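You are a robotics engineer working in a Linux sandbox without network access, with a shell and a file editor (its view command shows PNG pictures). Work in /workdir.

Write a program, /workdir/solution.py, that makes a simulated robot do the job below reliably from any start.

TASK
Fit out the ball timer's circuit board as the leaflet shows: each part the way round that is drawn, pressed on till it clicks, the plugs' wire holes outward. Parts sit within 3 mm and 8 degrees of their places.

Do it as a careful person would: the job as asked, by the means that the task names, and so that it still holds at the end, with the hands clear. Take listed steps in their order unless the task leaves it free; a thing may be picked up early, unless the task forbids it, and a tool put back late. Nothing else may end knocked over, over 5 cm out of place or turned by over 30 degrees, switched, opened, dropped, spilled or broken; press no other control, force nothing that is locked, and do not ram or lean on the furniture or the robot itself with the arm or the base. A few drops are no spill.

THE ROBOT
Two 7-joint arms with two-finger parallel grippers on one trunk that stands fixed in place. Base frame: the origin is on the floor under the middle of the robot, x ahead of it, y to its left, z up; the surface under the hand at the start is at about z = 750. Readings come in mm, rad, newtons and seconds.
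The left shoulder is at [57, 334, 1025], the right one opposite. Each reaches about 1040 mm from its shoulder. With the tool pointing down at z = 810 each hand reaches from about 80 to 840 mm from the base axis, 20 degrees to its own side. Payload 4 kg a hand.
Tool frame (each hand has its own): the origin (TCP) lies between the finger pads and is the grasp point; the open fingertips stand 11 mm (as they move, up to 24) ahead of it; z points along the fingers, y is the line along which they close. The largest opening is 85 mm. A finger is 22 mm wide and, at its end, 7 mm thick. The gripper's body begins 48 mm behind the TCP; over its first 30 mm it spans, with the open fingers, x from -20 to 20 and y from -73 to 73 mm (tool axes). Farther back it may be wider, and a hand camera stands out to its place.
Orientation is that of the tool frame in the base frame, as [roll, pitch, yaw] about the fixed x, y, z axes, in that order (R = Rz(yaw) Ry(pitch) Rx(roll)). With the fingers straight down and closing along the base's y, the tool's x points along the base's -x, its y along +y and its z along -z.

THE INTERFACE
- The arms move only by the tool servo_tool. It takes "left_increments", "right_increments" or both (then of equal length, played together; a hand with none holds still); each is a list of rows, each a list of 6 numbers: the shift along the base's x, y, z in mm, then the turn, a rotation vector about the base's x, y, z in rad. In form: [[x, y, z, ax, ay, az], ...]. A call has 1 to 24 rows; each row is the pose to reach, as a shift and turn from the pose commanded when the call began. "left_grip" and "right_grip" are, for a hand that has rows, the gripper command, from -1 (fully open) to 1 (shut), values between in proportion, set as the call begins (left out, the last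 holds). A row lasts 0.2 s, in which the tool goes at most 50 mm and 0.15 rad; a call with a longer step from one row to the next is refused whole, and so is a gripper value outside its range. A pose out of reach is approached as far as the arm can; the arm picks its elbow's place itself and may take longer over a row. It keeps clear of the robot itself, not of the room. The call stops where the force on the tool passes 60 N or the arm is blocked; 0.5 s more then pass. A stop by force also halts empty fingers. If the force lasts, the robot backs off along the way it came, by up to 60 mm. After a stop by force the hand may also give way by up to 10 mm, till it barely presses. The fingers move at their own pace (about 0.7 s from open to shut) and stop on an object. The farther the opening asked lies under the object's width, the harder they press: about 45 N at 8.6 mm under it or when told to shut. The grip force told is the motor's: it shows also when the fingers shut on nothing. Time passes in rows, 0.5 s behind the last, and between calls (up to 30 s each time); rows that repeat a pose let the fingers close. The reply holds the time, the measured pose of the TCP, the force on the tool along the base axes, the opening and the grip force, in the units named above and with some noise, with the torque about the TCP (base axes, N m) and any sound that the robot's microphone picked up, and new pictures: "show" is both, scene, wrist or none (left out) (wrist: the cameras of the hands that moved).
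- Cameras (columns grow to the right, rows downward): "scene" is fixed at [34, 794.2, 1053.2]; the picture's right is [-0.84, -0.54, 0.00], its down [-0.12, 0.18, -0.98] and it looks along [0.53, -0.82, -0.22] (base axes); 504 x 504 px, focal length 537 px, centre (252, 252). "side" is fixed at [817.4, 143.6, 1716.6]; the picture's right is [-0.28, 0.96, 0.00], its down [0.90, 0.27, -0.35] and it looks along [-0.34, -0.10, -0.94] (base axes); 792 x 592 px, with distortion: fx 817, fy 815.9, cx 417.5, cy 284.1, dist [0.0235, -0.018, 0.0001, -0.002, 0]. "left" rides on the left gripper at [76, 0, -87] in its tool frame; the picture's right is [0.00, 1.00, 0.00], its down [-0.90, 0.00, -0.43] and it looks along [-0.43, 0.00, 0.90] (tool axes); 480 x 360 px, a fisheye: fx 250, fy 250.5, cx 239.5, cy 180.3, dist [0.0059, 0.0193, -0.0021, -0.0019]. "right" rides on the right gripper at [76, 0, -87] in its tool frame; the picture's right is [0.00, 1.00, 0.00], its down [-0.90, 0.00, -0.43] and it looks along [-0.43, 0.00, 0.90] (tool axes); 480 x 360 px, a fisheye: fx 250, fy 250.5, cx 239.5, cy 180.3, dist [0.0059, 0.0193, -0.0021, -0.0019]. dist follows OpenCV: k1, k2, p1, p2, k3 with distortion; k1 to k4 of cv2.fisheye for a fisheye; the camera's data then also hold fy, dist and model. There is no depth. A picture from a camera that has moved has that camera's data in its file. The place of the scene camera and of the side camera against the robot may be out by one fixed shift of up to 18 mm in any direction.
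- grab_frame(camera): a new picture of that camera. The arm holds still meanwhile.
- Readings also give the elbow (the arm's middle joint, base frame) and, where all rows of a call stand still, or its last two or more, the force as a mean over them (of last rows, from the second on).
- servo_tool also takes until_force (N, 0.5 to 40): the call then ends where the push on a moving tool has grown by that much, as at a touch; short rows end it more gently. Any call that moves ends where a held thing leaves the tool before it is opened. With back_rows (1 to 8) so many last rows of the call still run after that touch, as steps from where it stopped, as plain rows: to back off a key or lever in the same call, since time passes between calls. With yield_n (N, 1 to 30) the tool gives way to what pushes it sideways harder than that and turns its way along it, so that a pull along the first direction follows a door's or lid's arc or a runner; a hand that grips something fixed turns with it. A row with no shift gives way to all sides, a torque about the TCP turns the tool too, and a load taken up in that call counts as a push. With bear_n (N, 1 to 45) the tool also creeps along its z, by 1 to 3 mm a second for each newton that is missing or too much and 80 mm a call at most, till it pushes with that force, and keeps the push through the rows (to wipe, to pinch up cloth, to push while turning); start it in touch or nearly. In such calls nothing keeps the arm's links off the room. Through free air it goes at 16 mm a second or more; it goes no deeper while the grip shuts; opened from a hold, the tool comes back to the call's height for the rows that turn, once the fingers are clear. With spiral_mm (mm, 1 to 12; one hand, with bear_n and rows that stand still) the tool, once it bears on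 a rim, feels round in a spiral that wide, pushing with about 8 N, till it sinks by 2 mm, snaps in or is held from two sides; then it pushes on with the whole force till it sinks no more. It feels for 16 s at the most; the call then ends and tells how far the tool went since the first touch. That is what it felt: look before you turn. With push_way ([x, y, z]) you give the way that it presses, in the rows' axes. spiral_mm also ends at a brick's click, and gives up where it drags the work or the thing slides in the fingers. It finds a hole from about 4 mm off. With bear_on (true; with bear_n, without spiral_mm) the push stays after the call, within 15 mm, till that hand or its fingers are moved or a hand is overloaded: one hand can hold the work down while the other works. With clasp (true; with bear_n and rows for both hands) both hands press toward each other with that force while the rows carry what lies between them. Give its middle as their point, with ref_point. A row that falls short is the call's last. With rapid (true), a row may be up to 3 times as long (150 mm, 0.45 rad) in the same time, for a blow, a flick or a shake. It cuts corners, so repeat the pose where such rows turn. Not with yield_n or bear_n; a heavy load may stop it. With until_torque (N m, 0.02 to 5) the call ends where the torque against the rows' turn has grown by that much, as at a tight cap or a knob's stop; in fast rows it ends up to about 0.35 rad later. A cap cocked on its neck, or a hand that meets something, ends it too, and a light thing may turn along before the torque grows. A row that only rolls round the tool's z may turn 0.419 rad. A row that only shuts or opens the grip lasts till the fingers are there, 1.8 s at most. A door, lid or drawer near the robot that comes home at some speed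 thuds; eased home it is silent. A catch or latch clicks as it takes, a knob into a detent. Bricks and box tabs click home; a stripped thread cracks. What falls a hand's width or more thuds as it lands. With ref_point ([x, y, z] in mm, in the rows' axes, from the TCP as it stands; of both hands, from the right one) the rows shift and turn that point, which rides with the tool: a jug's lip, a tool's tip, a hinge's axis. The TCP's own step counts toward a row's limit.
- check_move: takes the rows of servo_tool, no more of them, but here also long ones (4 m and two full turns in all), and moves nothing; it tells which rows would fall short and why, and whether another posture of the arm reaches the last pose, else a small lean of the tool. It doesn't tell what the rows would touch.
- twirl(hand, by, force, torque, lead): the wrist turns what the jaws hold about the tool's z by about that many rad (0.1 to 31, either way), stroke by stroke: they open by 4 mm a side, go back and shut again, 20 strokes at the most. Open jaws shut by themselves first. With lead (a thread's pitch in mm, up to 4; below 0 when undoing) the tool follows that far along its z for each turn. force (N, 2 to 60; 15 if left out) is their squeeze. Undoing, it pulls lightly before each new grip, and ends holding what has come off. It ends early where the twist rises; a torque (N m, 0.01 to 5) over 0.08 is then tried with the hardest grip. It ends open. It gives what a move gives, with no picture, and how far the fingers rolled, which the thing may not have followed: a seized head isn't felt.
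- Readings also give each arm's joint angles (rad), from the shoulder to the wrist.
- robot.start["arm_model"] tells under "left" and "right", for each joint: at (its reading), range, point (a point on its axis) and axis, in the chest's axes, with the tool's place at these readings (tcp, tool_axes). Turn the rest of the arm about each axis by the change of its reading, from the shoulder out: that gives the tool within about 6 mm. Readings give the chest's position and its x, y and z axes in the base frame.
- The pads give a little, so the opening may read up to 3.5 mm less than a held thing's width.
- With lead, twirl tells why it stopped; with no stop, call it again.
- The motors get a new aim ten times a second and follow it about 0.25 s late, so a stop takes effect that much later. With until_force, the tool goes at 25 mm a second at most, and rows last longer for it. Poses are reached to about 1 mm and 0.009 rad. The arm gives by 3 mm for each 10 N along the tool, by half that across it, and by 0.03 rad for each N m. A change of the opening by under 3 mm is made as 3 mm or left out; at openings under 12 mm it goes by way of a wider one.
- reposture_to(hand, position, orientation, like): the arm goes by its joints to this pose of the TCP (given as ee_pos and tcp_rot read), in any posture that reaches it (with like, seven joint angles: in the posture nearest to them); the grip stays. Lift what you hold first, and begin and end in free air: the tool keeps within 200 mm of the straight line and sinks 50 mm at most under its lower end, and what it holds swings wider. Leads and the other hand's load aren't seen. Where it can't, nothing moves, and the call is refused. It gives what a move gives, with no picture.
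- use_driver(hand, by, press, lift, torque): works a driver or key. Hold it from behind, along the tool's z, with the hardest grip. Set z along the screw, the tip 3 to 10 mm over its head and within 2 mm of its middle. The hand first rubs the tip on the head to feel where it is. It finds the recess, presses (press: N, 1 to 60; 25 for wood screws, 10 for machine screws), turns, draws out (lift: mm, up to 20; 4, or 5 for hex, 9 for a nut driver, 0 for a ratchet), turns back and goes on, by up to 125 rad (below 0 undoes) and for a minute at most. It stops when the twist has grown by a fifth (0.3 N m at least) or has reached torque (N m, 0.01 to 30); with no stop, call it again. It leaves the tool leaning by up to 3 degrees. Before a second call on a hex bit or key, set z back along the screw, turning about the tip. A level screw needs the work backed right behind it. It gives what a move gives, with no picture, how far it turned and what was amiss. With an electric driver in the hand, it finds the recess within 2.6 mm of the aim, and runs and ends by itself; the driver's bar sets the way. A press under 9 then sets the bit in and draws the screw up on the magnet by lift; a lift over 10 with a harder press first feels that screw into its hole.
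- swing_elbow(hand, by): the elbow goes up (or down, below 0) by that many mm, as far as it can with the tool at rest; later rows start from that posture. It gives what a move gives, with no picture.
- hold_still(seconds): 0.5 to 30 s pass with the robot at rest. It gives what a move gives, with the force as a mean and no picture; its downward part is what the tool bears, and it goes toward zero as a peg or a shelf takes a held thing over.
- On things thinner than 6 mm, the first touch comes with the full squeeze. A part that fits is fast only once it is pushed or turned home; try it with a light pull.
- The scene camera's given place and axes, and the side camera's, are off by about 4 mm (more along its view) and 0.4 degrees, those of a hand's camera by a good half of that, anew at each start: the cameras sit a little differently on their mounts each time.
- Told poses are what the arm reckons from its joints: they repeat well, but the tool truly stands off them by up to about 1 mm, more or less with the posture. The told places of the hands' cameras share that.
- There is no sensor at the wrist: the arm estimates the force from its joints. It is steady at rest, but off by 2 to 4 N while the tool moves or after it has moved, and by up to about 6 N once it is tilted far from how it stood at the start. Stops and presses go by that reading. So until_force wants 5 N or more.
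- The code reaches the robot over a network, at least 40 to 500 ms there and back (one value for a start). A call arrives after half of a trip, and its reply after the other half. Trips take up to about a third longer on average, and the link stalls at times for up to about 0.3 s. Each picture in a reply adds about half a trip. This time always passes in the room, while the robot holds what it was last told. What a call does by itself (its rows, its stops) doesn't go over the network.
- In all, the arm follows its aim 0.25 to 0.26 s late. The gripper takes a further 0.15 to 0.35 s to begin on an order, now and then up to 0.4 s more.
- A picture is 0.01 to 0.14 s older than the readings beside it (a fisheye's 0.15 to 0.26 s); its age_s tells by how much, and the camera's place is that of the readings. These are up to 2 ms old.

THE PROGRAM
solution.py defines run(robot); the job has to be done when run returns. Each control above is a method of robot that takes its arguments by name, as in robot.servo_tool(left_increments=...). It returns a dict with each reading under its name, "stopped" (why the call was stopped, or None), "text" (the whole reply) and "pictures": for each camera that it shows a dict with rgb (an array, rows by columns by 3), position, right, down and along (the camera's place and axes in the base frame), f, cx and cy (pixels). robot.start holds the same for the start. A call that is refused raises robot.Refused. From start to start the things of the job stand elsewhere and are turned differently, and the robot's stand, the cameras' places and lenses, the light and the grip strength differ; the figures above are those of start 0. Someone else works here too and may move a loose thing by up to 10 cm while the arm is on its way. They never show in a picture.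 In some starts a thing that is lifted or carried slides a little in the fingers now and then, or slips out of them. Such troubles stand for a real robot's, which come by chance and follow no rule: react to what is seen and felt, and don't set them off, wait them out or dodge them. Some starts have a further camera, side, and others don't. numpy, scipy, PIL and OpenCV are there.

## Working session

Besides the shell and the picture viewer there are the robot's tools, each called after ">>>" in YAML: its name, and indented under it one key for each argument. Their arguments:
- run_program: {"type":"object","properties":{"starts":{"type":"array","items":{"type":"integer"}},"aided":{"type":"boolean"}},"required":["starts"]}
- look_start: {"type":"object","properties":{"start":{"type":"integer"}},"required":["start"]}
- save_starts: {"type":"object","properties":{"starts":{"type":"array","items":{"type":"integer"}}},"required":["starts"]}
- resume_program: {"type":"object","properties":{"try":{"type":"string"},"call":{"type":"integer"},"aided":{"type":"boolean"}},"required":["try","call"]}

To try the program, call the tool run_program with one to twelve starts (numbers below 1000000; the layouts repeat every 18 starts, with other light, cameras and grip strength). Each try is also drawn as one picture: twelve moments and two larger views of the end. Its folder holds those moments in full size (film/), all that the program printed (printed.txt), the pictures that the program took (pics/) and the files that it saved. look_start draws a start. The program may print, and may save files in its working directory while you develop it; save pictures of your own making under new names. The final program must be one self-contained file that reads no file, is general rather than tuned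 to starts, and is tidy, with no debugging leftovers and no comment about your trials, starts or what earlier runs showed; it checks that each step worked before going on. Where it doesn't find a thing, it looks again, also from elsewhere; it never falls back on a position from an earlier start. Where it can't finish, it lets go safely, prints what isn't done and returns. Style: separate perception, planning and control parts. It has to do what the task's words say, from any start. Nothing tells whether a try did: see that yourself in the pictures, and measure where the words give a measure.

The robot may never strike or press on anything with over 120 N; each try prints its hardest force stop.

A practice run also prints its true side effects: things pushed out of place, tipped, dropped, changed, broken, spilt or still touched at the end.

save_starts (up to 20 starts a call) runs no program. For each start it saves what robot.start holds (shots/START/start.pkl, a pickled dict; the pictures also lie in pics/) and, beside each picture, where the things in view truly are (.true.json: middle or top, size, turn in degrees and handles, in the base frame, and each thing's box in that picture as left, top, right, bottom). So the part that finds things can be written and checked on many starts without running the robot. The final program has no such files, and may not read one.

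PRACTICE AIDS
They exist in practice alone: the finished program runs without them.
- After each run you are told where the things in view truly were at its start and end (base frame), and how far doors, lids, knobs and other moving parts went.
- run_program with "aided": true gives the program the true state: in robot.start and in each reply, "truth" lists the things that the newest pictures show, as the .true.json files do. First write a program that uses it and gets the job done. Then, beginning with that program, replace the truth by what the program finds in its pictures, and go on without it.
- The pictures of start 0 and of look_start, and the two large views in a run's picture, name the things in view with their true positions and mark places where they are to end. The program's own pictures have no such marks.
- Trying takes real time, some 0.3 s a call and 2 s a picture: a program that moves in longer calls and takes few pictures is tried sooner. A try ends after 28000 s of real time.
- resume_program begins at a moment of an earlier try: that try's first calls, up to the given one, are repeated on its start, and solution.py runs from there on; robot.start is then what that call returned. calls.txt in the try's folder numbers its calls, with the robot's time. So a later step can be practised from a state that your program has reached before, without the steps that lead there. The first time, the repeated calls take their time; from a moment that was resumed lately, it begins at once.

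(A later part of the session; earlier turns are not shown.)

```bash
cd /workdir/runs; for s in 72 75 78 85; do echo "### $s"; grep -E "==|TEST DROP|SEARCH|searched|NOT THERE|FAILED|PLAN NONE|STOP|RESCUE" 035_start$s/log.txt | cut -c1-150 | head -75; done | head -230
```

```text
### 72
84 == DISPLAY
153    TEST DROP c50 [-38.2 -58 37.7]
168   NOT THERE [-38.1 -40.2 9.0] 1.00 LIES [-33.1 -101 -8.7]t180
466 == CONTROLLER
526    TEST DROP c168 [-62 -39.1 37.5]
559   NOT THERE [-62 -21.2 9.0] 1.00 LIES [-59 -9.9 10.0]t140
599   NOT THERE [-261 72 -11.3] 0.25 LIES [-59 -9.9 10.0]t140
599   SEARCH
678   searched LIES [-59 -10.9 10.0]t140
995 == FEED
1033    TEST DROP c340 [36.1 -20.6 43.5]
1048   NOT THERE [36.1 -1.9 9.0] 1.00 LIES [6.9 -49.7 10.1]t99 [272 -143 -8.9]t0
1366 == LIFT
1420    TEST DROP c471 [9.1 -23.3 41.3]
1546 == RED
1730    TEST DROP c597 [14.0 -7.7 48.6]
1860 == GREEN
1954    PICK FAILED gap 84.8
1964   NOT THERE [118 -136 -6.6] 0.70 LIES [194 -98 -7.0]t0
1964   SEARCH
2043   searched LIES [194 -100 -7.1]t0
2110    TEST DROP c755 [28.7 -32.6 40.3]
2128   NOT THERE [28.8 -15.4 9.0] 1.00 LIES [10.3 -15.8 5.9]t104
2128   SEARCH
2212   searched LIES [10.4 -15.8 6.1]t104
2265   plan c817 L RESCUE lean -0>-0 w21+8 cost 1.6 cover 1.00
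2286    STOP c823 servo_tool stopped in row 1 (left hand): the held thing left the tool; the commanded pose is now the measured one
2289    PICK FAILED gap 30.1
2495 == SPEED
2538    TEST DROP c926 [18.1 -48.7 54]
2554   NOT THERE [17.7 -31.0 9.0] 1.00 LIES [29.3 -43.9 12.4]t65
2569   NOT THERE [-158 85 -10.9] 0.13 LIES [29.3 -43.9 12.4]t65
2569   SEARCH
2634   searched LIES [30.2 -45.0 12.1]t65
2894 == BUZZER
2966 == YELLOW
3015    TEST DROP c1124 [-63 -56 49.8]
3034   NOT THERE [-63 -38.0 9.0] 1.00 LIES [-127 -98 -11.8]t180
3286 == WHITE
3338 == GATE A
3418 == GATE B
### 75
60 == DISPLAY
126    TEST DROP c44 [-60 -42.0 48.5]
329 == CONTROLLER
400 == FEED
431    TEST DROP c164 [85 -18.0 52]
445   NOT THERE [85 -0.4 9.0] 1.00 LIES [-69 -117 -10.0]t0 [231 -66 -11.0]t90
445   SEARCH
499   searched LIES [-69 -115 -9.9]t0 [231 -64 -10.9]t90
786    STOP c297 servo_tool stopped in row 5 (left hand): the held thing left the tool; the commanded pose is now the measured one
799   NOT THERE [14.6 -135 -10.3] 1.00 LIES [-69 -115 -9.9]t0 [3.7 -112 -9.9]t180
1024 == LIFT
1054    TEST DROP c407 [31.7 -40.0 48.9]
1066   NOT THERE [31.5 -22.6 9.0] 1.00 LIES [29.4 -95 -9.9]t0
1066   SEARCH
1131   searched LIES [29.7 -94 -9.9]t0
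1231 == RED
1362    TEST DROP c540 [-10.7 3.7 55]
1384   PLAN NONE c553 LIES [-10.9 10.9 10.7]t0
1421   PLAN NONE c559 LIES [-10.9 10.9 10.7]t0
1421   SEARCH
1512   searched LIES [-9.4 11.9 9.7]t0
1512   SEARCH
1581   searched LIES [-9.7 10.8 10.2]t0
1581   SEARCH
1638   searched LIES [-9.4 10.4 10.1]t0
1638 FAILED RED
1638 == GREEN
1828    TEST DROP c723 [38.6 -32.7 40.1]
1842   NOT THERE [38.6 -14.2 9.0] 1.00 LIES [42.6 -19.7 10.1]t0
1842   SEARCH
1896   searched LIES [41.9 -17.6 10.2]t0
2044    GO FAILED left [777 51 828] [672 71 883]
2044    SEAT FAILED gap 12.8
2049    GO FAILED left [643 53 806] [667 71 904]
2254 == SPEED
2302    TEST DROP c907 [-32.1 -41.7 41.0]
2316   NOT THERE [-32.1 -23.2 9.0] 1.00 LIES [-46.7 -163 -9.7]t90
2340   NOT THERE [222 91 -14.1] 0.12 LIES [-46.7 -163 -9.7]t90
2340   SEARCH
2380   searched LIES [-46.3 -166 -8.0]t90
2519 == BUZZER
2559    TEST DROP c1040 [30.4 -49.2 36.1]
2575   NOT THERE [30.6 -30.3 9.0] 1.00 LIES [6.4 -16.9 5.4]t180
2830 == YELLOW
2859    TEST DROP c1187 [-35.8 -39.1 47.2]
2875   NOT THERE [-35.5 -21.4 9.0] 1.00 LIES [-1.3 -13.8 6.9]t90
2901   plan c1207 L RESCUE lean -45>-45 w13+8 cost 5.0 cover 0.06
3122 == WHITE
3170 == GATE A
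3284 == GATE B
3386    TEST DROP c1419 [46.0 -15.7 40.6]
3455   plan c1440 L RESCUE lean 20>20 w19+4 cost 1.8 cover 0.67
3498    PICK FAILED gap 23.2
3498   SEARCH
3549   searched LIES [67 12.3 7.5]t90
3594   plan c1488 L RESCUE lean -45>-45 w21+4 cost 2.0 cover 0.58
3831 == RED
3831   SEARCH
3883   searched LIES [-9.7 10.5 10.1]t0
3883   SEARCH
3937   searched LIES [-10.2 10.2 10.8]t0
3937   SEARCH
4002   searched LIES [-9.2 10.4 10.5]t0
4002 FAILED RED
### 78
77 == DISPLAY
142    TEST DROP c47 [-21.0 -59 45.1]
160   NOT THERE [-21.7 -40.6 9.0] 1.00 LIES [-23.7 -81 -4.8]t90
343 == CONTROLLER
429 == FEED
480 == LIFT
532 == RED
691    TEST DROP c274 [18.6 30.5 41.7]
800 == GREEN
840    TEST DROP c343 [-19.9 -35.5 42.5]
967 == SPEED
1006    TEST DROP c415 [5.6 -54 40.1]
1020   NOT THERE [5.5 -36.5 9.0] 1.00 LIES [10.4 -86 -4.8]t90
1067   plan c443 L RESCUE lean -0>-0 w23+8 cost 1.9 cover 0.38
1285 == BUZZER
1342 == YELLOW
1401 == WHITE
1436    TEST DROP c604 [-29.1 -49.9 42.4]
1452   NOT THERE [-29.1 -32.0 9.0] 1.00 LIES [11.6 -88 -9.9]t0
1536 == GATE A
1581    TEST DROP c671 [56 20.5 55]
1597   NOT THERE [56 39.1 9.0] 1.00 LIES [161 -155 -7.6]t0 [145 -21.8 -7.6]t90
1597   SEARCH
1656   searched LIES [160 -157 -10.6]t0 [144 -23.5 -10.6]t90
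1726 == GATE B
1844    TEST DROP c787 [85 -49.8 42.3]
### 85
70 == DISPLAY
129    TEST DROP c43 [-35.1 17.8 39.9]
262 == CONTROLLER
340 == FEED
409 == LIFT
453    TEST DROP c172 [11.3 -4.5 55]
470   NOT THERE [11.3 13.5 9.0] 1.00 LIES [55 -16.7 9.4]t180
904 == RED
1070    TEST DROP c389 [-7.4 20.0 53]
1200 == GREEN
1366 == SPEED
1443 == BUZZER
1500 == YELLOW
1551 == WHITE
1604 == GATE A
1660    TEST DROP c647 [85 28.7 51]
1679   NOT THERE [85 45.5 9.0] 1.00 LIES [81 -175 -10.1]t0 [137 79 -11.1]t90
1753 == GATE B
1982    TEST DROP c767 [47.0 -25.8 49.6]
1998   plan c778 R RESCUE lean 0>0 w19+8 cost 1.0 cover 0.67
2035    STOP c785 servo_tool  heard: pop
2097    PICK FAILED gap 32.5
2168 == BUZZER
2168   SEARCH
2222   searched LIES [97 -114 -10.5]t0
```

```bash
cd /workdir/dev; cat head.py geom.py hand.py kin.py parts.py
```

```text
"""Fits out the ball timer's circuit board as its leaflet shows.

The hand cameras find the board by its printed outlines, and the parts by matching their shapes. The parts are taken in
the leaflet's order; one that lies the wrong way up or out of the fitting arm's reach goes by way of the mat. Each is
pressed on to its pins till its click is heard, and a last look checks that all of them sit on the board.
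"""

import functools
import itertools
from dataclasses import dataclass, field, replace

import cv2
import numpy as np
from scipy.spatial import ConvexHull
from scipy.spatial.transform import Rotation
X, Y, Z = np.eye(3)


def unit(v):
    return v / np.maximum(np.linalg.norm(v, axis=-1, keepdims=True), 1e-12)


def cross(a, b):
    return np.array([a[1] * b[2] - a[2] * b[1], a[2] * b[0] - a[0] * b[2], a[0] * b[1] - a[1] * b[0]])


def spin(rotvec):
    return cv2.Rodrigues(np.asarray(rotvec, float))[0]


def turn(axis, angle):
    return spin(axis * angle)


def rotvec(rot):
    return Rotation.from_matrix(rot).as_rotvec()


def angle_between(a, b):
    return float(np.arccos(np.clip(a @ b, -1, 1)))


@dataclass(frozen=True, eq=False)
class Pose:
    R: np.ndarray
    p: np.ndarray

    def __matmul__(self, other):
        return Pose(self.R @ other.R, self.R @ other.p + self.p)

    def apply(self, points):
        return np.asarray(points) @ self.R.T + self.p

    def inverse(self):
        return Pose(self.R.T, -self.R.T @ self.p)

    def shifted(self, by):
        return Pose(self.R, self.p + by)


DOWN = np.diag([-1.0, 1.0, -1.0])
CAMERA = np.array([76.0, 0.0, -87.0])
SIGHT = unit(np.array([-0.33, 0.0, 0.94]))
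OPEN = 85.0
PAD_HALF = 11.0


def tip_reach(gap):
    """How far the fingertips stand ahead of the TCP at an opening."""
    return np.sqrt(57.15 ** 2 - (gap / 2 - 4.9) ** 2) - 33.3


def aimed(heading, lean):
    """Tool orientation with the camera's side toward `heading` and the fingers leaning that way."""
    return turn(Z, heading + np.pi) @ turn(Y, lean) @ DOWN


def lattice(xs, ys, zs):
    return np.array(list(itertools.product(xs, ys, zs)), float)


@functools.lru_cache(maxsize=256)
def finger_points(gap):
    """Points on both fingers, in the tool frame."""
    one = np.vstack([lattice(np.linspace(-11, 11, 7), (0, 3.5, 7), (0, -5, -11, -18, -26)),
                     lattice((-8, -3, 3, 8), (10, 13), (-4, -11, -18, -26))]) + [0, gap / 2, tip_reach(gap)]
    return np.vstack([one, one * [1, -1, 1]])


@functools.lru_cache(maxsize=256)
def body_points(gap):
    """Points on the linkage, the gripper's body, the camera and the wrist, in the tool frame."""
    knuckle, joint = np.array([0, 68, -72]), np.array([0, gap / 2 + 27, tip_reach(gap) - 47])
    spine = [joint + (knuckle - joint) * k for k in np.linspace(0, 1, 5)]
    spine += [[0, gap / 2 + y, tip_reach(gap) + z] for y, z in ((0, -36), (13, -36), (20, -42))]
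    linkage = (np.array(spine)[:, None] + lattice((-18, -6, 6, 18), [0], [0])).reshape(-1, 3)
    round_ = np.linspace(0, 2 * np.pi, 18, endpoint=False)
    rings = [np.c_[r * np.cos(round_), r * np.sin(round_), np.full(18, z)]
             for r, z in ((38, -100), (38, -115), (38, -130), (40, -160), (44, -220), (50, -310))]
    across = (-15, -5, 5, 15)
    return np.vstack([linkage, linkage * [1, -1, 1], *rings,
                      lattice((-56, -44, -32), across, (-82, -95, -108, -120)),
                      *[lattice([x], across, [z]) for x, z in ((62, -94), (76, -87), (90, -81), (99, -104))],
                      lattice((60, 80), np.linspace(-48, 48, 7), (-142, -168))])


def hand_pieces(gap):
    """Convex pieces of the gripper that hide the room from its camera, in the tool frame."""
    tip, inner = tip_reach(gap), gap / 2
    pad = lattice((-11, 11), (inner, inner + 7), (tip, tip - 38))
    back = lattice((-9, 9), (inner + 7, inner + 14), (tip - 6, tip - 38))
    link = np.vstack([lattice((-19, 19), (inner + 2, inner + 32), (tip - 34, tip - 50)),
                      lattice((-19, 19), (6, 74), [-76])])
    palm = lattice((-37, 0, 37), (-40, 0, 40), (-68, -100))
    return [palm] + [piece * [1, side, 1] for piece in (pad, back, link) for side in (1, -1)]


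def hand_points(gap):
    return np.vstack([finger_points(gap), body_points(gap)])


class ArmModel:
    """Closed-form kinematics of one arm, with the elbow's swivel as the free choice."""

    SWIVELS = np.radians(np.arange(-30, 61, 10))

    def __init__(self, model, chest_position, chest_axes):
        rot, shift, axes, points = np.eye(3), np.zeros(3), [], []
        for angle, point, axis in zip(model["at"], np.array(model["point"]), np.array(model["axis"])):
            axes.append(rot @ axis)
            points.append(rot @ point + shift)
            back = Rotation.from_rotvec(-angle * unit(axis)).as_matrix()
            shift, rot = shift + rot @ (point - back @ point), rot @ back
        self.signs = np.sign(np.sum(axes, axis=1))
        self.limits = np.array(model["range"])
        self.tool_zero = rot @ np.array(model["tool_axes"]).T
        self.upper, self.fore = points[3][2] - points[1][2], points[5][2] - points[3][2]
        self.hand = (rot @ model["tcp"] + shift)[2] - points[5][2]
        self.chest = np.array(chest_axes).T
        self.shoulder = chest_position + self.chest @ [points[0][0], points[0][1], points[1][2]]
        self.side = np.sign(points[0][1])

    def forward(self, joints):
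        """The tool's pose at these joint angles."""
        rot, place = self.chest, self.shoulder
        lengths = (0, self.upper, 0, self.fore, 0, self.hand, 0)
        for k, angle in enumerate(self.signs * joints):
            rot = rot @ turn(Y if k % 2 else Z, angle)
            place = place + lengths[k] * rot[:, 2]
        return Pose(rot @ self.tool_zero, place)

    def postures(self, tool):
        """Joint angles for each swivel, and how much room each leaves to limits and singular postures."""
        reach = self.chest.T @ (tool.p - self.hand * tool.R[:, 2] - self.shoulder)
        length = np.linalg.norm(reach)
        slack = self.upper + self.fore - length
        if slack <= 0 or length < 250:
            return None, np.full(len(self.SWIVELS), -1.0)
        along = reach / length
        up = unit(Z - along[2] * along)
        out = self.side * cross(up, along)
        ahead = (length ** 2 + self.upper ** 2 - self.fore ** 2) / (2 * length)
        swing = np.outer(np.cos(self.SWIVELS), up) + np.outer(np.sin(self.SWIVELS), out)
        elbow = ahead * along + np.sqrt(self.upper ** 2 - ahead ** 2) * swing
        first, second = elbow / self.upper, (reach - elbow) / self.fore
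        wanted = self.chest.T @ tool.R @ self.tool_zero.T
        links = [np.broadcast_to(v, first.shape) for v in (Z, first, second, wanted[:, 2])]
        hinges = [np.cross(a, b) for a, b in zip(links, links[1:])]
        hinges = [np.broadcast_to(Y, first.shape), *hinges, np.broadcast_to(wanted[:, 1], first.shape)]
        joints = np.empty((len(first), 7))
        for k in range(4):
            a, b = hinges[k], hinges[k + 1]
            joints[:, 2 * k] = np.arctan2((np.cross(a, b) * links[k]).sum(1), (a * b).sum(1))
        for k in range(3):
            joints[:, 2 * k + 1] = np.arccos(np.clip((links[k] * links[k + 1]).sum(1), -1, 1))
        joints *= self.signs
        room = np.minimum(joints - self.limits[:, 0], self.limits[:, 1] - joints)
        room[:, 3] = min(slack / 60, room[0, 3])
        room[:, 5] = np.minimum(room[:, 5], joints[:, 5] - 0.15)
        return joints, room.min(1)

    def solve(self, tool):
        """The most comfortable joint angles for a pose and their room; under 0 is out of reach."""
        joints, room = self.postures(tool)
        if joints is None:
            return None, -1.0
        best = np.argmax(np.minimum(room, 0.5) - 0.25 * np.abs(self.SWIVELS - 0.2))
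        return joints[best], room[best]
def oblong(length, width, x=0.0, y=0.0):
    return np.array([[-1, -1], [1, -1], [1, 1], [-1, 1]]) * [length / 2, width / 2] + [x, y]


def circle(radius, x=0.0, y=0.0, corners=20):
    angles = np.linspace(0, 2 * np.pi, corners, endpoint=False)
    return radius * np.c_[np.cos(angles), np.sin(angles)] + [x, y]


def raised(outline, z):
    """A flat outline as points at a height."""
    return np.c_[outline, np.full(len(outline), float(z))]


def solid(colour, *levels, bottom=None):
    """The faces of a convex body through outlines at rising heights, each as (corners, colour)."""
    rings = [raised(outline, z) for outline, z in levels]
    walls = [np.array([low[k - 1], low[k], high[k], high[k - 1]])
             for low, high in zip(rings, rings[1:]) for k in range(len(low))]
    return [(rings[0][::-1], bottom or colour)] + [(corners, colour) for corners in [*walls, rings[-1]]]


def prism(colour, outline, low, high, bottom=None):
    return solid(colour, (outline, low), (outline, high), bottom=bottom)


def lathe(colour, *levels):
    return solid(colour, *[(circle(radius), z) for radius, z in levels])


def on_top(colour, z, *outlines):
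    """Flat faces that are painted on at a height."""
    return [(raised(outline, z), colour) for outline in outlines]


def digit(x):
    """The bars of one figure on the display."""
    return [oblong(5, 1, x, y) for y in (-5.8, 0, 5.8)] + [oblong(1, 11, x + side) for side in (-2.8, 2.8)]


QUARTER = np.pi / 2
UPRIGHT, UPSIDE_DOWN = np.eye(3), turn(X, np.pi)
ON_SIDES = [turn(X, QUARTER), turn(X, -QUARTER)]
ON_ENDS = [turn(Y, QUARTER), turn(Y, -QUARTER)]
FRONT = np.array([Y, Z, X]).T


class Marking:
    """Print, screws or holes on one flat side of a part: points of that side, and how far each is marked."""

    def __init__(self, rot, height, side, *marks, contrast=0.15):
        images = np.zeros((2, 251, 251), np.uint8)
        for image, outlines in zip(images, ([side], marks)):
            for outline in outlines:
                cv2.fillConvexPoly(image, np.round(outline * 10 + 125).astype(np.int32), 1)
        rows, columns = 5 * np.array(np.nonzero(cv2.erode(images[0], np.ones((17, 17)))[::5, ::5]))
        self.points = raised((np.c_[columns, rows] - 125) / 10, height) @ rot.T
        self.normal, self.contrast = rot[:, 2], contrast
        self.marked = cv2.GaussianBlur(images[1].astype(float), (0, 0), 5)[rows, columns]


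class Kind:
    """One sort of part, with its shape about the middle of its box.

    `rests` are the orientations that it can lie in, `ways` counts the turns about its z that seat alike, and
    `shoulder` is the height up to which its sides can be gripped."""

    def __init__(self, name, colours, solids, markings, rests, ways=1, shoulder=None):
        self.name, self.colours, self.markings, self.rests, self.ways = name, colours, markings, rests, ways
        self.round, self.shiny = ways > 4, colours == ["metal"]
        corners = np.vstack([corners for faces in solids for corners, _ in faces])
        self.size = np.ptp(corners, axis=0)
        middle = Z * self.size[2] / 2
        self.hull = corners[ConvexHull(corners).vertices] - middle
        self.radius = np.linalg.norm(self.hull, axis=1).max()
        self.faces = [(corners - middle, colour, layer)
                      for layer, faces in enumerate(solids) for corners, colour in faces]
        self.normals = unit(np.array([cross(c[1] - c[0], c[2] - c[1]) for c, _, _ in self.faces]))
        across = [0] if self.round else (-5, -2.5, 0, 2.5, 5)
        self.core = lattice(across, across, np.linspace(1, (shoulder or self.size[2]) - 1, 9)) - middle

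    def drop(self, rot):
        """How far the part reaches below its middle in an orientation."""
        return -(self.hull @ rot[2]).min()


def lamp(colour):
    solids = [lathe(colour, (6.5, 0), (6.5, 9)), lathe(colour, (5, 9), (5, 15), (4.6, 17), (3.4, 18.7), (1, 20))]
    return Kind(colour + " lamp", [colour], solids, [], [UPRIGHT, turn(Y, np.radians(104))], ways=24, shoulder=10)


def cap(colour):
    return Kind(colour + " button cap", [colour], [prism(colour, oblong(13, 13), 0, 11)],
                [Marking(UPSIDE_DOWN, 5.5, oblong(13, 13), oblong(5, 5))], [UPRIGHT, UPSIDE_DOWN, ON_ENDS[0]], ways=4)


DISPLAY = Kind("display", ["red", "metal"], [
    prism("dark", oblong(50, 20), 0, 8.4, bottom="black"),
    prism("red", oblong(50, 20), 8.4, 10),
    prism("pale", oblong(43.4, 17.6, -1.5), 10, 17) + on_top("glass", 17, oblong(41.6, 15.8, -1.5))
    + on_top("metal", 17, *[bar for x in (-17.5, -7.5, 2.5, 12.5) for bar in digit(x)]),
], [], [UPRIGHT, UPSIDE_DOWN, *ON_SIDES], shoulder=10)
CONTROLLER = Kind("controller", ["blue", "black"], [
    prism("dark", oblong(44, 18, 0.5), 0, 8.4, bottom="black"),
    prism("blue", oblong(44, 18, 0.5), 8.4, 10) + on_top("pins", 10, oblong(38, 1.6, 0, -7.5), oblong(38, 1.6, 0, 7.5)),
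    prism("dark", oblong(7.8, 7.8, 4.2), 10, 11),
    prism("pale", oblong(5.6, 4.8, 14.5), 10, 12),
    prism("metal", oblong(8.5, 8, -18.25), 10, 14),
], [], [UPRIGHT, turn(Y, np.radians(176)), *ON_SIDES], shoulder=10)
RELAY = Kind("relay", ["blue"], [prism("blue", oblong(19, 15), 0, 16)], [
    Marking(UPRIGHT, 8, oblong(19, 15), oblong(14.3, 3.2, 0, 2.75), oblong(7, 3.2, 0, -2.45)),
    Marking(UPSIDE_DOWN, 8, oblong(19, 15), oblong(10, 4)),
], [UPRIGHT, UPSIDE_DOWN, *ON_SIDES, *ON_ENDS])
PLUG = Kind("terminal plug", ["green"], [prism("green", oblong(15, 16), 0, 15)], [
    Marking(UPRIGHT, 7.5, oblong(15, 16), circle(2.15, -3, -3.6), circle(2.15, -3, 3.6)),
    Marking(FRONT, 7.5, oblong(16, 15), oblong(4.6, 5.4, -3.6, 2.6), oblong(4.6, 5.4, 3.6, 2.6)),
    Marking(UPSIDE_DOWN, 7.5, oblong(15, 16), oblong(7, 3)),
], [UPRIGHT, UPSIDE_DOWN, *ON_SIDES, *ON_ENDS])
KNOB = Kind("speed knob", ["metal"], [lathe("metal", (8.8, 0), (10, 1), (10, 15.5), (8.8, 17))],
            [Marking(UPSIDE_DOWN, 8.5, circle(9), circle(3))], [UPRIGHT, UPSIDE_DOWN, ON_ENDS[0]], ways=24)
BUZZER = Kind("buzzer", ["black"], [lathe("black", (8, 0), (8, 11), (7.5, 12))],
              [Marking(UPSIDE_DOWN, 6, circle(8), circle(3.2), contrast=0.8)],
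              [UPRIGHT, UPSIDE_DOWN, ON_ENDS[0]], ways=24)
RED_LAMP, GREEN_LAMP, YELLOW_CAP, WHITE_CAP = lamp("red"), lamp("green"), cap("yellow"), cap("white")


@dataclass(frozen=True, eq=False)
class Socket:
    """A place on the board, in its frame: x to the right and y up as the leaflet draws it, z from the PCB's top."""

    label: str
    kind: Kind
    x: float
    y: float
    outline: np.ndarray


SOCKETS = [
    Socket("DISPLAY", DISPLAY, -52, 36, oblong(53.8, 24)),
    Socket("CONTROLLER", CONTROLLER, -52, -2, oblong(48, 21.2)),
    Socket("FEED", RELAY, 40, 36, oblong(22.5, 19.1)),
    Socket("LIFT", RELAY, 40, 0, oblong(22.5, 19.1)),
    Socket("RED", RED_LAMP, 2, 36, circle(8.3)),
    Socket("GREEN", GREEN_LAMP, 2, 0, circle(8.3)),
    Socket("SPEED", KNOB, 2, -37, circle(9.8)),
    Socket("BUZZER", BUZZER, 42, -37, circle(9.8)),
    Socket("YELLOW", YELLOW_CAP, -70, -37, oblong(15.7, 15.7)),
    Socket("WHITE", WHITE_CAP, -36, -37, oblong(15.7, 15.7)),
    Socket("GATE A", PLUG, 78, 30, oblong(18.6, 19.6)),
    Socket("GATE B", PLUG, 78, -12, oblong(18.6, 19.6)),
]
KINDS = list(dict.fromkeys(socket.kind for socket in SOCKETS))
PCB_SIZE, BASE_SIZE, MAT_SIZE, MAT_OFFSET = (186, 112), (200, 126), (680, 250), -50
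TABLE_HEIGHT, MAT_OVER_TABLE, PCB_OVER_MAT, SEAT_HEIGHT, PIN_HEIGHT = 750.0, 7.0, 17.0, 3.0, 9.0


@dataclass(eq=False)
class Part:
    """A loose part: its match's share and score, by how much its pose beats any other, and whether no grip fits."""

    kind: Kind
    pose: Pose
    quality: float = 1.0
    score: float = 0.0
    margin: float = 0.0
    stuck: bool = False
```

```bash
cd /workdir/dev; cat camera.py outline.py match.py
```

```text
def ramp(value, low, high):
    """0 at `low`, 1 at `high`, and in proportion between them."""
    return np.clip((value - low) / (high - low), 0, 1)


def sample(image, pixels, method=cv2.INTER_LINEAR):
    return cv2.remap(image, pixels.astype(np.float32), None, method)


class View:
    """One picture of a hand camera, with the camera's pose in the base frame."""

    def __init__(self, picture, tool, gap):
        axes = np.array([picture["right"], picture["down"], picture["along"]])
        self.camera = Pose(axes.T, np.array(picture["position"]))
        self.tool, self.gap = tool, gap
        self.rgb = np.asarray(picture["rgb"], np.float32)
        self.focal = np.array([picture["f"], picture.get("fy", picture["f"])])
        self.centre = np.array([picture["cx"], picture["cy"]])
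        self.dist = picture["dist"]
        self.clear = self.beside_hand()
        self.backdrop = np.zeros((*self.clear.shape, 2), np.uint8)
        self.grey = np.median(self.rgb[self.clear > 0]) * np.array([0.92, 1.0, 1.07], np.float32)

    def correct(self, place):
        """Takes the camera to sit at this place in the tool frame."""
        self.camera = Pose(self.camera.R, self.tool.apply(place))
        self.clear = self.beside_hand()
        return self

    def project(self, points):
        """The pixels at which the fisheye lens shows points."""
        q = (points - self.camera.p) @ self.camera.R
        radius = np.maximum(np.hypot(q[..., 0], q[..., 1]), 1e-9)
        theta = np.arctan2(radius, q[..., 2])
        k, t2 = self.dist, np.minimum(theta * theta, 2.5)
        bent = theta * (1 + t2 * (k[0] + t2 * (k[1] + t2 * (k[2] + t2 * k[3]))))
        return self.centre + self.focal * q[..., :2] * (bent / radius)[..., None]

    def beside_hand(self):
        """1 where the picture shows the room, 0 where the gripper or the lens's rim hides it."""
        clear = np.zeros(self.rgb.shape[:2], np.float32)
        cv2.circle(clear, tuple(self.centre.astype(int).tolist()), 275, 1, -1)
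        clear[:2], clear[:, :2], clear[:, -2:] = 0, 0, 0
        for piece in hand_pieces(self.gap):
            outline = cv2.convexHull(np.round(self.project(self.tool.apply(piece))).astype(np.int32))
            cv2.fillConvexPoly(clear, outline, 0)
        return cv2.erode(clear, np.ones((3, 3)))

    def sees(self, points):
        return sample(self.clear, self.project(np.atleast_2d(points))[None])[0] > 0.99

    def expect(self, faces):
        """Draws faces that are known to be in the picture, the farthest first, by their paint and their number."""
        self.backdrop[:] = 0
        for number, (corners, paint) in enumerate(faces):
            outline = np.round(self.project(corners) * 16).astype(np.int32)
            cv2.fillPoly(self.backdrop, [outline], (PAINTS.index(paint), number % 256), shift=4)

    def balance(self, points):
        """Takes the colour at these points of the mat, where it isn't burnt out, as the picture's measure of light."""
        colours = sample(self.rgb, self.project(points)[None])[0]
        usable = self.sees(points) & (colours.max(axis=1) < 245)
        if usable.sum() > 20:
            self.grey = np.median(colours[usable], axis=0)


HUES = {"blue": (142, 28), "green": (228, 30), "yellow": (273, 11), "red": (355, 24)}
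DARK, LIGHT = ["black", "dark", "glass"], ["white", "pale", "metal", "pins"]
PAINTS = ["none", "any", "pcb", *HUES, *DARK, *LIGHT]
LOOKALIKES = {"black": DARK, "dark": DARK, "white": LIGHT, "pale": LIGHT, "metal": DARK + LIGHT, "glass": DARK + LIGHT}


def colour_maps(rgb, grey):
    """How well each pixel fits each colour, from 0 to 1, and the picture as brightness and two tints.

    A grey may be tinted farther to the warm side, by lamps and wood, than to the cool side, where the mat lies."""
    light = np.log(np.maximum(rgb, 0) / grey + 0.1)
    level = light.max(axis=-1)
    a, b = light[..., 0] - light[..., 1] - 0.08, light[..., 2] - light[..., 1] + 0.07
    strength, hue = np.hypot(a, b), np.degrees(np.arctan2(b, a))
    maps = {name: ramp(strength, 0.15, 0.3) * ramp(np.abs((hue - middle + 180) % 360 - 180), 1.4 * width, 0.8 * width)
            for name, (middle, width) in HUES.items()}
    warmth = (a - b) / np.sqrt(2)
    off_grey = np.hypot(np.minimum(warmth, 0.45 * warmth), (a + b) / np.sqrt(2))
    maps["metal"] = np.maximum(ramp(off_grey, 0.1, 0.055), ramp(rgb.min(axis=-1), 235, 250))
    maps["white"] = maps["metal"] * ramp(level, -0.4, 0.1)
    maps["black"] = np.maximum(maps["metal"] * ramp(level, 0.05, -0.25),
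                               ramp(level, -0.7, -1.1) * ramp(strength, 0.5, 0.3))
    maps["glass"] = (maps["metal"] + maps["black"]) / 2
    maps["dark"] = np.maximum(maps["black"], 0.2 + 0.6 * ramp(level, -0.1, -0.6))
    maps["pale"] = np.maximum(maps["white"], 0.2 + 0.6 * ramp(light.min(axis=-1), 0.05, 0.35))
    return maps, np.dstack([light.mean(axis=-1), 1.2 * a, 1.2 * b])


def edge_maps(image, blur):
    """The strength of the edges, and their direction as the cosine and sine of twice its angle."""
    smooth = cv2.GaussianBlur(image, (0, 0), blur)
    dx, dy = (cv2.Sobel(smooth, -1, *order, scale=1 / 8) for order in ((1, 0), (0, 1)))
    cosine, sine = (dx * dx - dy * dy).sum(axis=-1), 2 * (dx * dy).sum(axis=-1)
    square = np.sqrt(cosine * cosine + sine * sine) + 1e-9
    return np.sqrt(square), cosine / square, sine / square


ACROSS = np.arange(-8, 9) / 4
LINE = (1 - (ACROSS / 0.8) ** 2) * np.exp(-(ACROSS / 0.8) ** 2 / 2)
LINE = (LINE - LINE.mean()) / 3
STEP = -ACROSS * np.exp(-ACROSS ** 2 / 2) / 3.5


def dashes(corners, spacing, closed=True):
    """Points along a polygon's sides, each with the side's direction."""
    found = []
    for a, b in zip(corners, np.roll(corners, -1, axis=0) if closed else corners[1:]):
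        count = max(int(np.linalg.norm(b - a) / spacing), 1)
        found += [np.r_[a + (b - a) * (k + 1) / (count + 1), unit(b - a)] for k in range(count)]
    return np.array(found)


def nudged(pose, by):
    """A pose after a shift and a turn (six numbers) along and about its own axes."""
    return pose @ Pose(spin(by[3:]), by[:3])


def trace(view, layers, pose, reach):
    """For the points of outlines: the way across them in the picture, and how far off and how clearly it shows them."""
    steps = np.arange(-6 * reach - 16, 6 * reach + 17) / 4
    across, response = [], []
    for image, kernel, outline in layers:
        at, on = (view.project(pose.apply(outline[:, :3] + ahead * outline[:, 3:])) for ahead in (0, 0.1))
        across.append(unit((on - at)[:, ::-1] * [-1, 1]))
        profiles = sample(image, at[:, None] + steps[:, None] * across[-1][:, None], cv2.INTER_CUBIC)
        response.append(np.lib.stride_tricks.sliding_window_view(profiles, len(kernel), axis=1) @ kernel)
    across, response, steps = np.vstack(across), np.vstack(response), steps[8:-8]
    offsets = lattice(*[np.arange(-reach, reach + 0.5)] * 2, [0])[:, :2] @ across.T
    columns = np.round((offsets - steps[0]) * 4).astype(int)
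    votes = np.clip(response, 0, 0.3)[np.arange(len(across)), columns].sum(axis=1)
    response[np.abs(steps - offsets[votes.argmax()][:, None]) > 2] = 0
    return across, steps[response.argmax(axis=1)], response.max(axis=1)


def fit_outline(pose, pictures, spread, reach):
    """Shifts and turns a pose, about as far as `spread` allows, till its outlines lie on lines or steps.

    `pictures` holds each view with its layers, (image, kernel, outline). Also gives the share of points that agree."""
    total, share = np.zeros(6), 0.0
    for width in (reach, 3, 2, 1):
        slopes, offsets, found = [], [], []
        for view, layers in pictures:
            across, offset, strength = trace(view, layers, pose, width)
            points = np.vstack([outline[:, :3] for _, _, outline in layers])
            moved = np.array([view.project(nudged(pose, by).apply(points)) for by in 1e-4 * np.eye(7, 6)])
            slopes.append(((moved[:6] - moved[6]) * across).sum(axis=-1).T * 1e4 * spread)
            offsets.append(offset)
            found.append(strength > 0.08)
        slopes, offsets, found = np.vstack(slopes), np.hstack(offsets), np.hstack(found)
        weights = found * 1.0
        for _ in range(5):
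            step = np.linalg.solve(slopes.T * weights @ slopes + np.eye(6), slopes.T * weights @ offsets - total)
            misses = offsets - slopes @ step
            weights = found / (1 + (misses / 0.5) ** 2)
        pose, total, share = nudged(pose, step * spread), total + step, np.mean(found & (np.abs(misses) < 1))
    return pose, share


PAD_EDGES = [([11, 6.4, -4], [11, 6.4, -8], 0.7), ([10.3, 1.5, -0.5], [10.3, 6, -0.5], 0.4),
             ([-6, 0, 1.7], [6, 0, 1.7], 1.0), ([-10.6, 0, -30], [-10.6, 0, -5], 1.5)]


def find_mount(view):
    """The camera's place on the tool that puts the open fingers where they show, and the share of edges that fit."""
    tip = np.array([0, view.gap / 2, tip_reach(view.gap)])
    one = np.vstack([dashes(tip + [a, b], spacing, closed=False) for a, b, spacing in PAD_EDGES])
    outline = np.vstack([one, one * [1, -1, 1, -1, 1, -1]])
    pictures = [(view, [(view.rgb.mean(axis=-1) / 100, STEP, outline)])]
    spread = np.array([4, 4, 4, 0.0001, 0.0001, 0.0001])
    guesses = [view.tool.shifted(view.camera.R[:, 2] * depth) for depth in range(-8, 9, 2)]
    fitted, share = max((fit_outline(guess, pictures, spread, 12) for guess in guesses), key=lambda fit: fit[1])
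    return fitted.inverse().apply(view.camera.p), share


class Mount:
    """Where a hand camera truly sits, as learnt from the pictures that show the open fingers most clearly."""

    def __init__(self):
        self.fits = []

    def learn(self, view):
        if view.gap > OPEN - 1:
            self.fits.append(find_mount(view))

    @property
    def place(self):
        best = max((share for _, share in self.fits), default=0)
        clear = [place for place, share in self.fits if share > max(best - 0.12, 0.6)]
        return np.median(clear or [CAMERA], axis=0)


SOCKET_LINES = np.vstack([dashes(raised(socket.outline + [socket.x, socket.y], 0), 2.5) for socket in SOCKETS])
PCB_EDGE = dashes(raised(oblong(*PCB_SIZE), -0.8), 2.5)


def in_sight(view, pose, outline, blocks):
    """Which points of an outline show in a picture, hidden neither by the hand nor by a block."""
    points = pose.apply(outline[:, :3])
    toward = view.camera.p - points
    rays = points + np.arange(1, 45, 3)[:, None, None] * toward / toward[:, 2:]
    return view.sees(points) & np.all([block.distance(rays).min(axis=0) > 0.5 for block in blocks], axis=0)


def fit_board(board, views, blocks, rise):
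    """The board's pose by its edge and the white lines round its sockets, and the share of these that were seen.

    `rise` tells how far its height may be off."""
    pictures = []
    for view in views:
        toward = board.inverse().apply(view.camera.p) - SOCKET_LINES[:, :3]
        lines = SOCKET_LINES[(toward * np.cross(SOCKET_LINES[:, 3:], Z)).sum(axis=1) > -0.35 * toward[:, 2]]
        lines, edge = (outline[in_sight(view, board, outline, blocks)] for outline in (lines, PCB_EDGE))
        red, green, _ = np.moveaxis(view.rgb / view.grey, -1, 0)
        if len(lines) > 25 and len(edge) > 0:
            pictures.append((view, [(red, LINE, lines), (1.5 * (green - red), STEP, edge)]))
    if not pictures:
        return board, 0.0
    spread = np.array([5, 5, rise, 0.0001, 0.0001, 0.03])
    guesses = [nudged(board, [x, y, 0, 0, 0, yaw]) for x, y, yaw in lattice((0, -4, 4), (0, -4, 4), (0, -0.04, 0.04))]
    best, _ = max((fit_outline(guess, pictures, spread, 4) for guess in guesses), key=lambda fit: fit[1])
    return fit_outline(best, pictures, spread, 2)
PLAIN, CLEAR, FAINT = 0.45, 0.3, 0.12  # shares of a full match at which a part is beyond doubt, believed, worth a try


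class Patch:
    """The piece of a picture round a point, resampled square to the line of sight, to match a part's shape against."""

    EDGE_WORTH, MARK_WORTH, COLOUR_BAR, EDGE_BAR = 1.6, 80.0, 0.4, 0.35

    def __init__(self, view, middle, kind, search):
        self.view, self.middle, self.kind = view, middle, kind
        self.distance = np.linalg.norm(middle - view.camera.p)
        ahead = (middle - view.camera.p) / self.distance
        right = unit(cross(view.camera.R[:, 1], ahead))
        self.axes = np.array([right, cross(ahead, right), ahead])
        self.pitch = max(0.8 * self.distance / view.focal[0], kind.radius / 45)
        self.inner, self.outer = int((1.05 * kind.radius) / self.pitch) + 4, int(search / self.pitch) + 2
        steps = np.arange(-self.inner - self.outer, self.inner + self.outer + 1) * self.pitch
        pixels = view.project(middle + steps[:, None, None] * self.axes[1] + steps[:, None] * self.axes[0])
        self.rgb = sample(view.rgb, pixels, cv2.INTER_CUBIC)
        maps, self.tones = colour_maps(self.rgb, view.grey)
        strength, cosine, sine = edge_maps(self.tones, 0.8)
        sharp = strength / (cv2.GaussianBlur(strength, (0, 0), 3.5) + 0.02)
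        self.colours = sorted({colour for _, colour, _ in kind.faces})
        self.known = [k for k, colour in enumerate(self.colours) if colour in maps]
        usual, lined = self.background(sample(view.backdrop, pixels, cv2.INTER_NEAREST))
        layers = [np.minimum(maps[colour] - self.COLOUR_BAR, 1 - usual(colour)) * self.pitch ** 2
                  for colour in self.colours if colour in maps]
        layers += [layer * self.EDGE_WORTH * self.pitch * (1 - lined)
                   for layer in (sharp * cosine, sharp * sine, -self.EDGE_BAR)]
        self.clear = cv2.erode(sample(view.clear, pixels), np.ones((3, 3)))
        self.layers = [(layer * self.clear).astype(np.float32) for layer in layers]
        self.corners = np.vstack([corners for corners, _, _ in kind.faces])
        self.ends = np.cumsum([0] + [len(corners) for corners, _, _ in kind.faces])
        self.stacking = np.array([layer for _, _, layer in kind.faces])
        self.paint = np.array([[colour == other for other in self.colours] for _, colour, _ in kind.faces], np.float32)

    def background(self, backdrop):
        """Where the board itself accounts for a colour, as a function of the colour, and where it does for edges."""
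        paints = backdrop[..., 0]
        slack = cv2.getStructuringElement(cv2.MORPH_ELLIPSE, (2 * int(1.5 / self.pitch) + 3,) * 2)
        pcb, green = paints == PAINTS.index("pcb"), np.log(np.maximum(self.rgb[..., 1], 1))
        bare = cv2.dilate(pcb.astype(np.float32), slack)
        vivid = ramp(green - np.percentile(green[pcb], 70), 0.15, 0.35) if pcb.any() else 0
        lined = cv2.morphologyEx(backdrop, cv2.MORPH_GRADIENT, slack).any(axis=-1) | (paints == PAINTS.index("any"))

        def usual(colour):
            like = np.isin(paints, [PAINTS.index(paint) for paint in ["any", *LOOKALIKES.get(colour, [colour])]])
            return np.maximum(cv2.dilate(like.astype(np.float32), slack), bare * (1 - vivid) * (colour == "green"))

        return usual, lined

    def pixels(self, offsets):
        """Where points show, given and told as offsets from the middle."""
        local = offsets @ self.axes.T
        return local[..., :2] * self.distance / (self.distance + local[..., 2:]) / self.pitch

    def sketch(self, rot):
        """The colours and edges that the part would show in an orientation."""
        eye, normals = rot.T @ (self.view.camera.p - self.middle), self.kind.normals
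        facing = np.flatnonzero(((eye - self.corners[self.ends[:-1]]) * normals).sum(axis=1) > 0)
        order = facing[np.argsort(self.stacking[facing] * np.sign(eye[2]), kind="stable")]
        size = 2 * self.inner + 1
        corners = np.round(((self.pixels(self.corners @ rot.T) + self.inner) * 3 + 1) * 16).astype(np.int32)
        index = np.zeros((3 * size, 3 * size), np.uint8)
        for k in order.tolist():
            cv2.fillConvexPoly(index, corners[self.ends[k]:self.ends[k + 1]], k + 1, shift=4)
        looks = np.zeros((256, 1, len(self.colours) + 4), np.float32)
        lit = ramp(normals @ rot[2], 0, 0.4)[:, None] if self.kind.shiny else np.ones((len(normals), 1))
        shading = np.c_[0.7 * normals, np.ones(len(normals))] * (0.25 + 0.75 * lit)
        looks[1:len(normals) + 1, 0] = np.c_[self.paint * lit, shading]
        drawn = cv2.resize(looks[index, 0], (size, size), interpolation=cv2.INTER_AREA)
        strength, cosine, sine = edge_maps(drawn, 0.7)
        strength *= 0.65
        return [drawn[..., k] for k in self.known] + [strength * cosine, strength * sine, strength]

    def scores(self, rot, shifts):
        """How well the picture shows the part in an orientation at each shift, and what a clear match would score."""
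        sketch = self.sketch(rot)
        fit = sum(cv2.matchTemplate(layer, np.ascontiguousarray(drawn), cv2.TM_CCORR)
                  for layer, drawn in zip(self.layers, sketch))
        area = sum(drawn.sum() for drawn in sketch[:-3]) * self.pitch ** 2
        full = (1 - self.COLOUR_BAR) * area + (1.5 - self.EDGE_BAR) * self.EDGE_WORTH * self.pitch * sketch[-1].sum()
        return sample(fit, (self.pixels(shifts) + self.outer)[None], cv2.INTER_CUBIC)[0], full

    def marks(self, pose):
        """How much the sides that face the camera speak for a pose by their print, screws and holes."""
        evidence = 0.0
        for marking in self.kind.markings:
            points = pose.apply(marking.points)
            facing = unit(self.view.camera.p - points.mean(axis=0)) @ pose.R @ marking.normal
            pixels = (self.pixels(points - self.middle) + self.inner + self.outer)[None]
            if facing > 0.2 and sample(self.clear, pixels).min() > 0.5:
                tones = sample(self.tones, pixels)[0]
                odd = np.linalg.norm(tones - np.median(tones[marking.marked < 0.1], axis=0), axis=1)
                spread = np.cov(odd, marking.marked)
                likeness = max(spread[0, 1], 0) ** 2 / (spread[0, 0] * spread[1, 1] + 1e-9)
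                evidence += facing * (likeness * ramp(spread[0, 1] / spread[1, 1], 0, marking.contrast) - 0.12)
        return self.MARK_WORTH * evidence


@dataclass(frozen=True)
class Match:
    """A pose with its score per picture, and that score's share of what a clear match would get."""

    score: float
    share: float = field(compare=False)
    pose: Pose = field(compare=False)

    def __lt__(self, other):
        return self.score < other.score


def best_place(patches, rot, places):
    """The best of some places for a part in an orientation."""
    results = [patch.scores(rot, places - patch.middle) for patch in patches]
    total = sum(scores for scores, _ in results)
    best = total.argmax()
    return Match(total[best] / len(patches), total[best] / sum(full for _, full in results), Pose(rot, places[best]))


def grid(middle, reach, pitch, axes=(X, Y)):
    """Evenly spaced points round a middle, along some axes."""
    steps = np.arange(-int(reach / pitch), int(reach / pitch) + 1) * pitch
    return middle + np.stack(np.meshgrid(*[steps] * len(axes)), axis=-1).reshape(-1, len(axes)) @ np.array(axes)


def yaws(kind, rest, pitch):
    """The turns about the vertical that look different for a part lying this way."""
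    upright = abs(rest[2, 2]) > 0.99
    return np.arange(0, 2 * np.pi / (kind.ways if upright else 1) - 1e-6, 1 if upright and kind.round else pitch)


def polish(patches, rot, places, axes, degrees):
    """Turns a part about the axes, in ever finer steps, as long as its match gets better."""
    best = best_place(patches, rot, places)
    for angle, axis, sign in itertools.product(np.radians(degrees), axes, (1, -1)):
        for _ in range(4):
            trial = best_place(patches, turn(axis, sign * angle) @ best.pose.R, places)
            if not best < trial:
                break
            best = trial
    return best


def resting_matches(patches, bench, reach, pitch, rests):
    """Each way of lying on the bench that matches better than the turns next to it, the best first."""
    kind, peaks = patches[0].kind, []
    for rest in rests:
        places = bench.places(patches[0].middle, reach, kind.drop(rest))
        ring = [best_place(patches, turn(Z, yaw) @ rest, places) for yaw in yaws(kind, rest, pitch)]
        peaks += [match for k, match in enumerate(ring) if not match < max(ring[k - 1], ring[(k + 1) % len(ring)])]
    return sorted(peaks, reverse=True)


def alike(kind, a, b):
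    """Whether two orientations of a part call for the same handling."""
    if kind.round or kind.ways > 1:
        return angle_between(a[:, 2], b[:, 2]) < 0.5
    return np.linalg.norm(rotvec(a @ b.T)) < 0.5


def identify(kind, views, guess, bench):
    """A part's pose from close pictures, and by how much it beats every other way of lying; a tie goes to upright."""
    patches = [Patch(view, guess, kind, 12) for view in views]
    rated = []
    peaks = resting_matches(patches, bench, 8, np.radians(12), kind.rests)
    for peak in [peak for peak in peaks[:26] if peak.score > peaks[0].score - 90]:
        match = polish(patches, peak.pose.R, grid(peak.pose.p, 1, 0.25, (X, Y, Z)), [Z], (4, 2))
        evidence = sum(patch.marks(match.pose) for patch in patches) / np.sqrt(len(patches))
        rated.append((match.score + evidence + 3 * (match.pose.R[2, 2] > 0.9), match))
    top, best = max(rated)
    rivals = [rating for rating, match in rated if not alike(kind, match.pose.R, best.pose.R)]
    leaning = polish(patches, best.pose.R, grid(best.pose.p, 5, 0.5, (X, Y, Z)), [*best.pose.R.T], (8, 4, 2))
    if leaning.score > best.score + max(0.2 * abs(best.score), 40):
        best = leaning
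    return Part(kind, best.pose, best.share, best.score, top - max(rivals, default=-np.inf))


def nearest_views(views, point):
    """The two nearest of the pictures that show a point."""
    seeing = [view for view in views if view.sees(point + raised(circle(8, corners=6), 0)).all()]
    return sorted(seeing, key=lambda view: np.linalg.norm(view.camera.p - point))[:2]


def still_there(part, view):
    """Whether a new picture shows a part about where it was."""
    match = best_place([Patch(view, part.pose.p, part.kind, 9)], part.pose.R, grid(part.pose.p, 6, 0.25))
    return match.share > 0.3 * part.quality and np.linalg.norm(match.pose.p - part.pose.p) < 3.5


def shows_empty(views, kind, seat):
    """Whether the two nearest pictures, which expect a bare board, speak against a part at its seat."""
    patches = [Patch(view, seat.p, kind, 5) for view in nearest_views(views, seat.p)]
    return bool(patches) and best_place(patches, seat.R, grid(seat.p, 2, 0.5, (X, Y, Z))).share < -0.05


def slide_in_hand(part, view):
    """How far a held part shows off the place where it was gripped; the farther, the more clearly it has to show."""
    slides = grid(0 * Z, 6, 0.25, [unit(cross(view.tool.R[:, 1], part.pose.p - view.camera.p))])
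    scores, full = Patch(view, part.pose.p, part.kind, 9).scores(part.pose.R, slides)
    return slides[np.argmax(scores / full - 0.015 * np.linalg.norm(slides, axis=1))]
```

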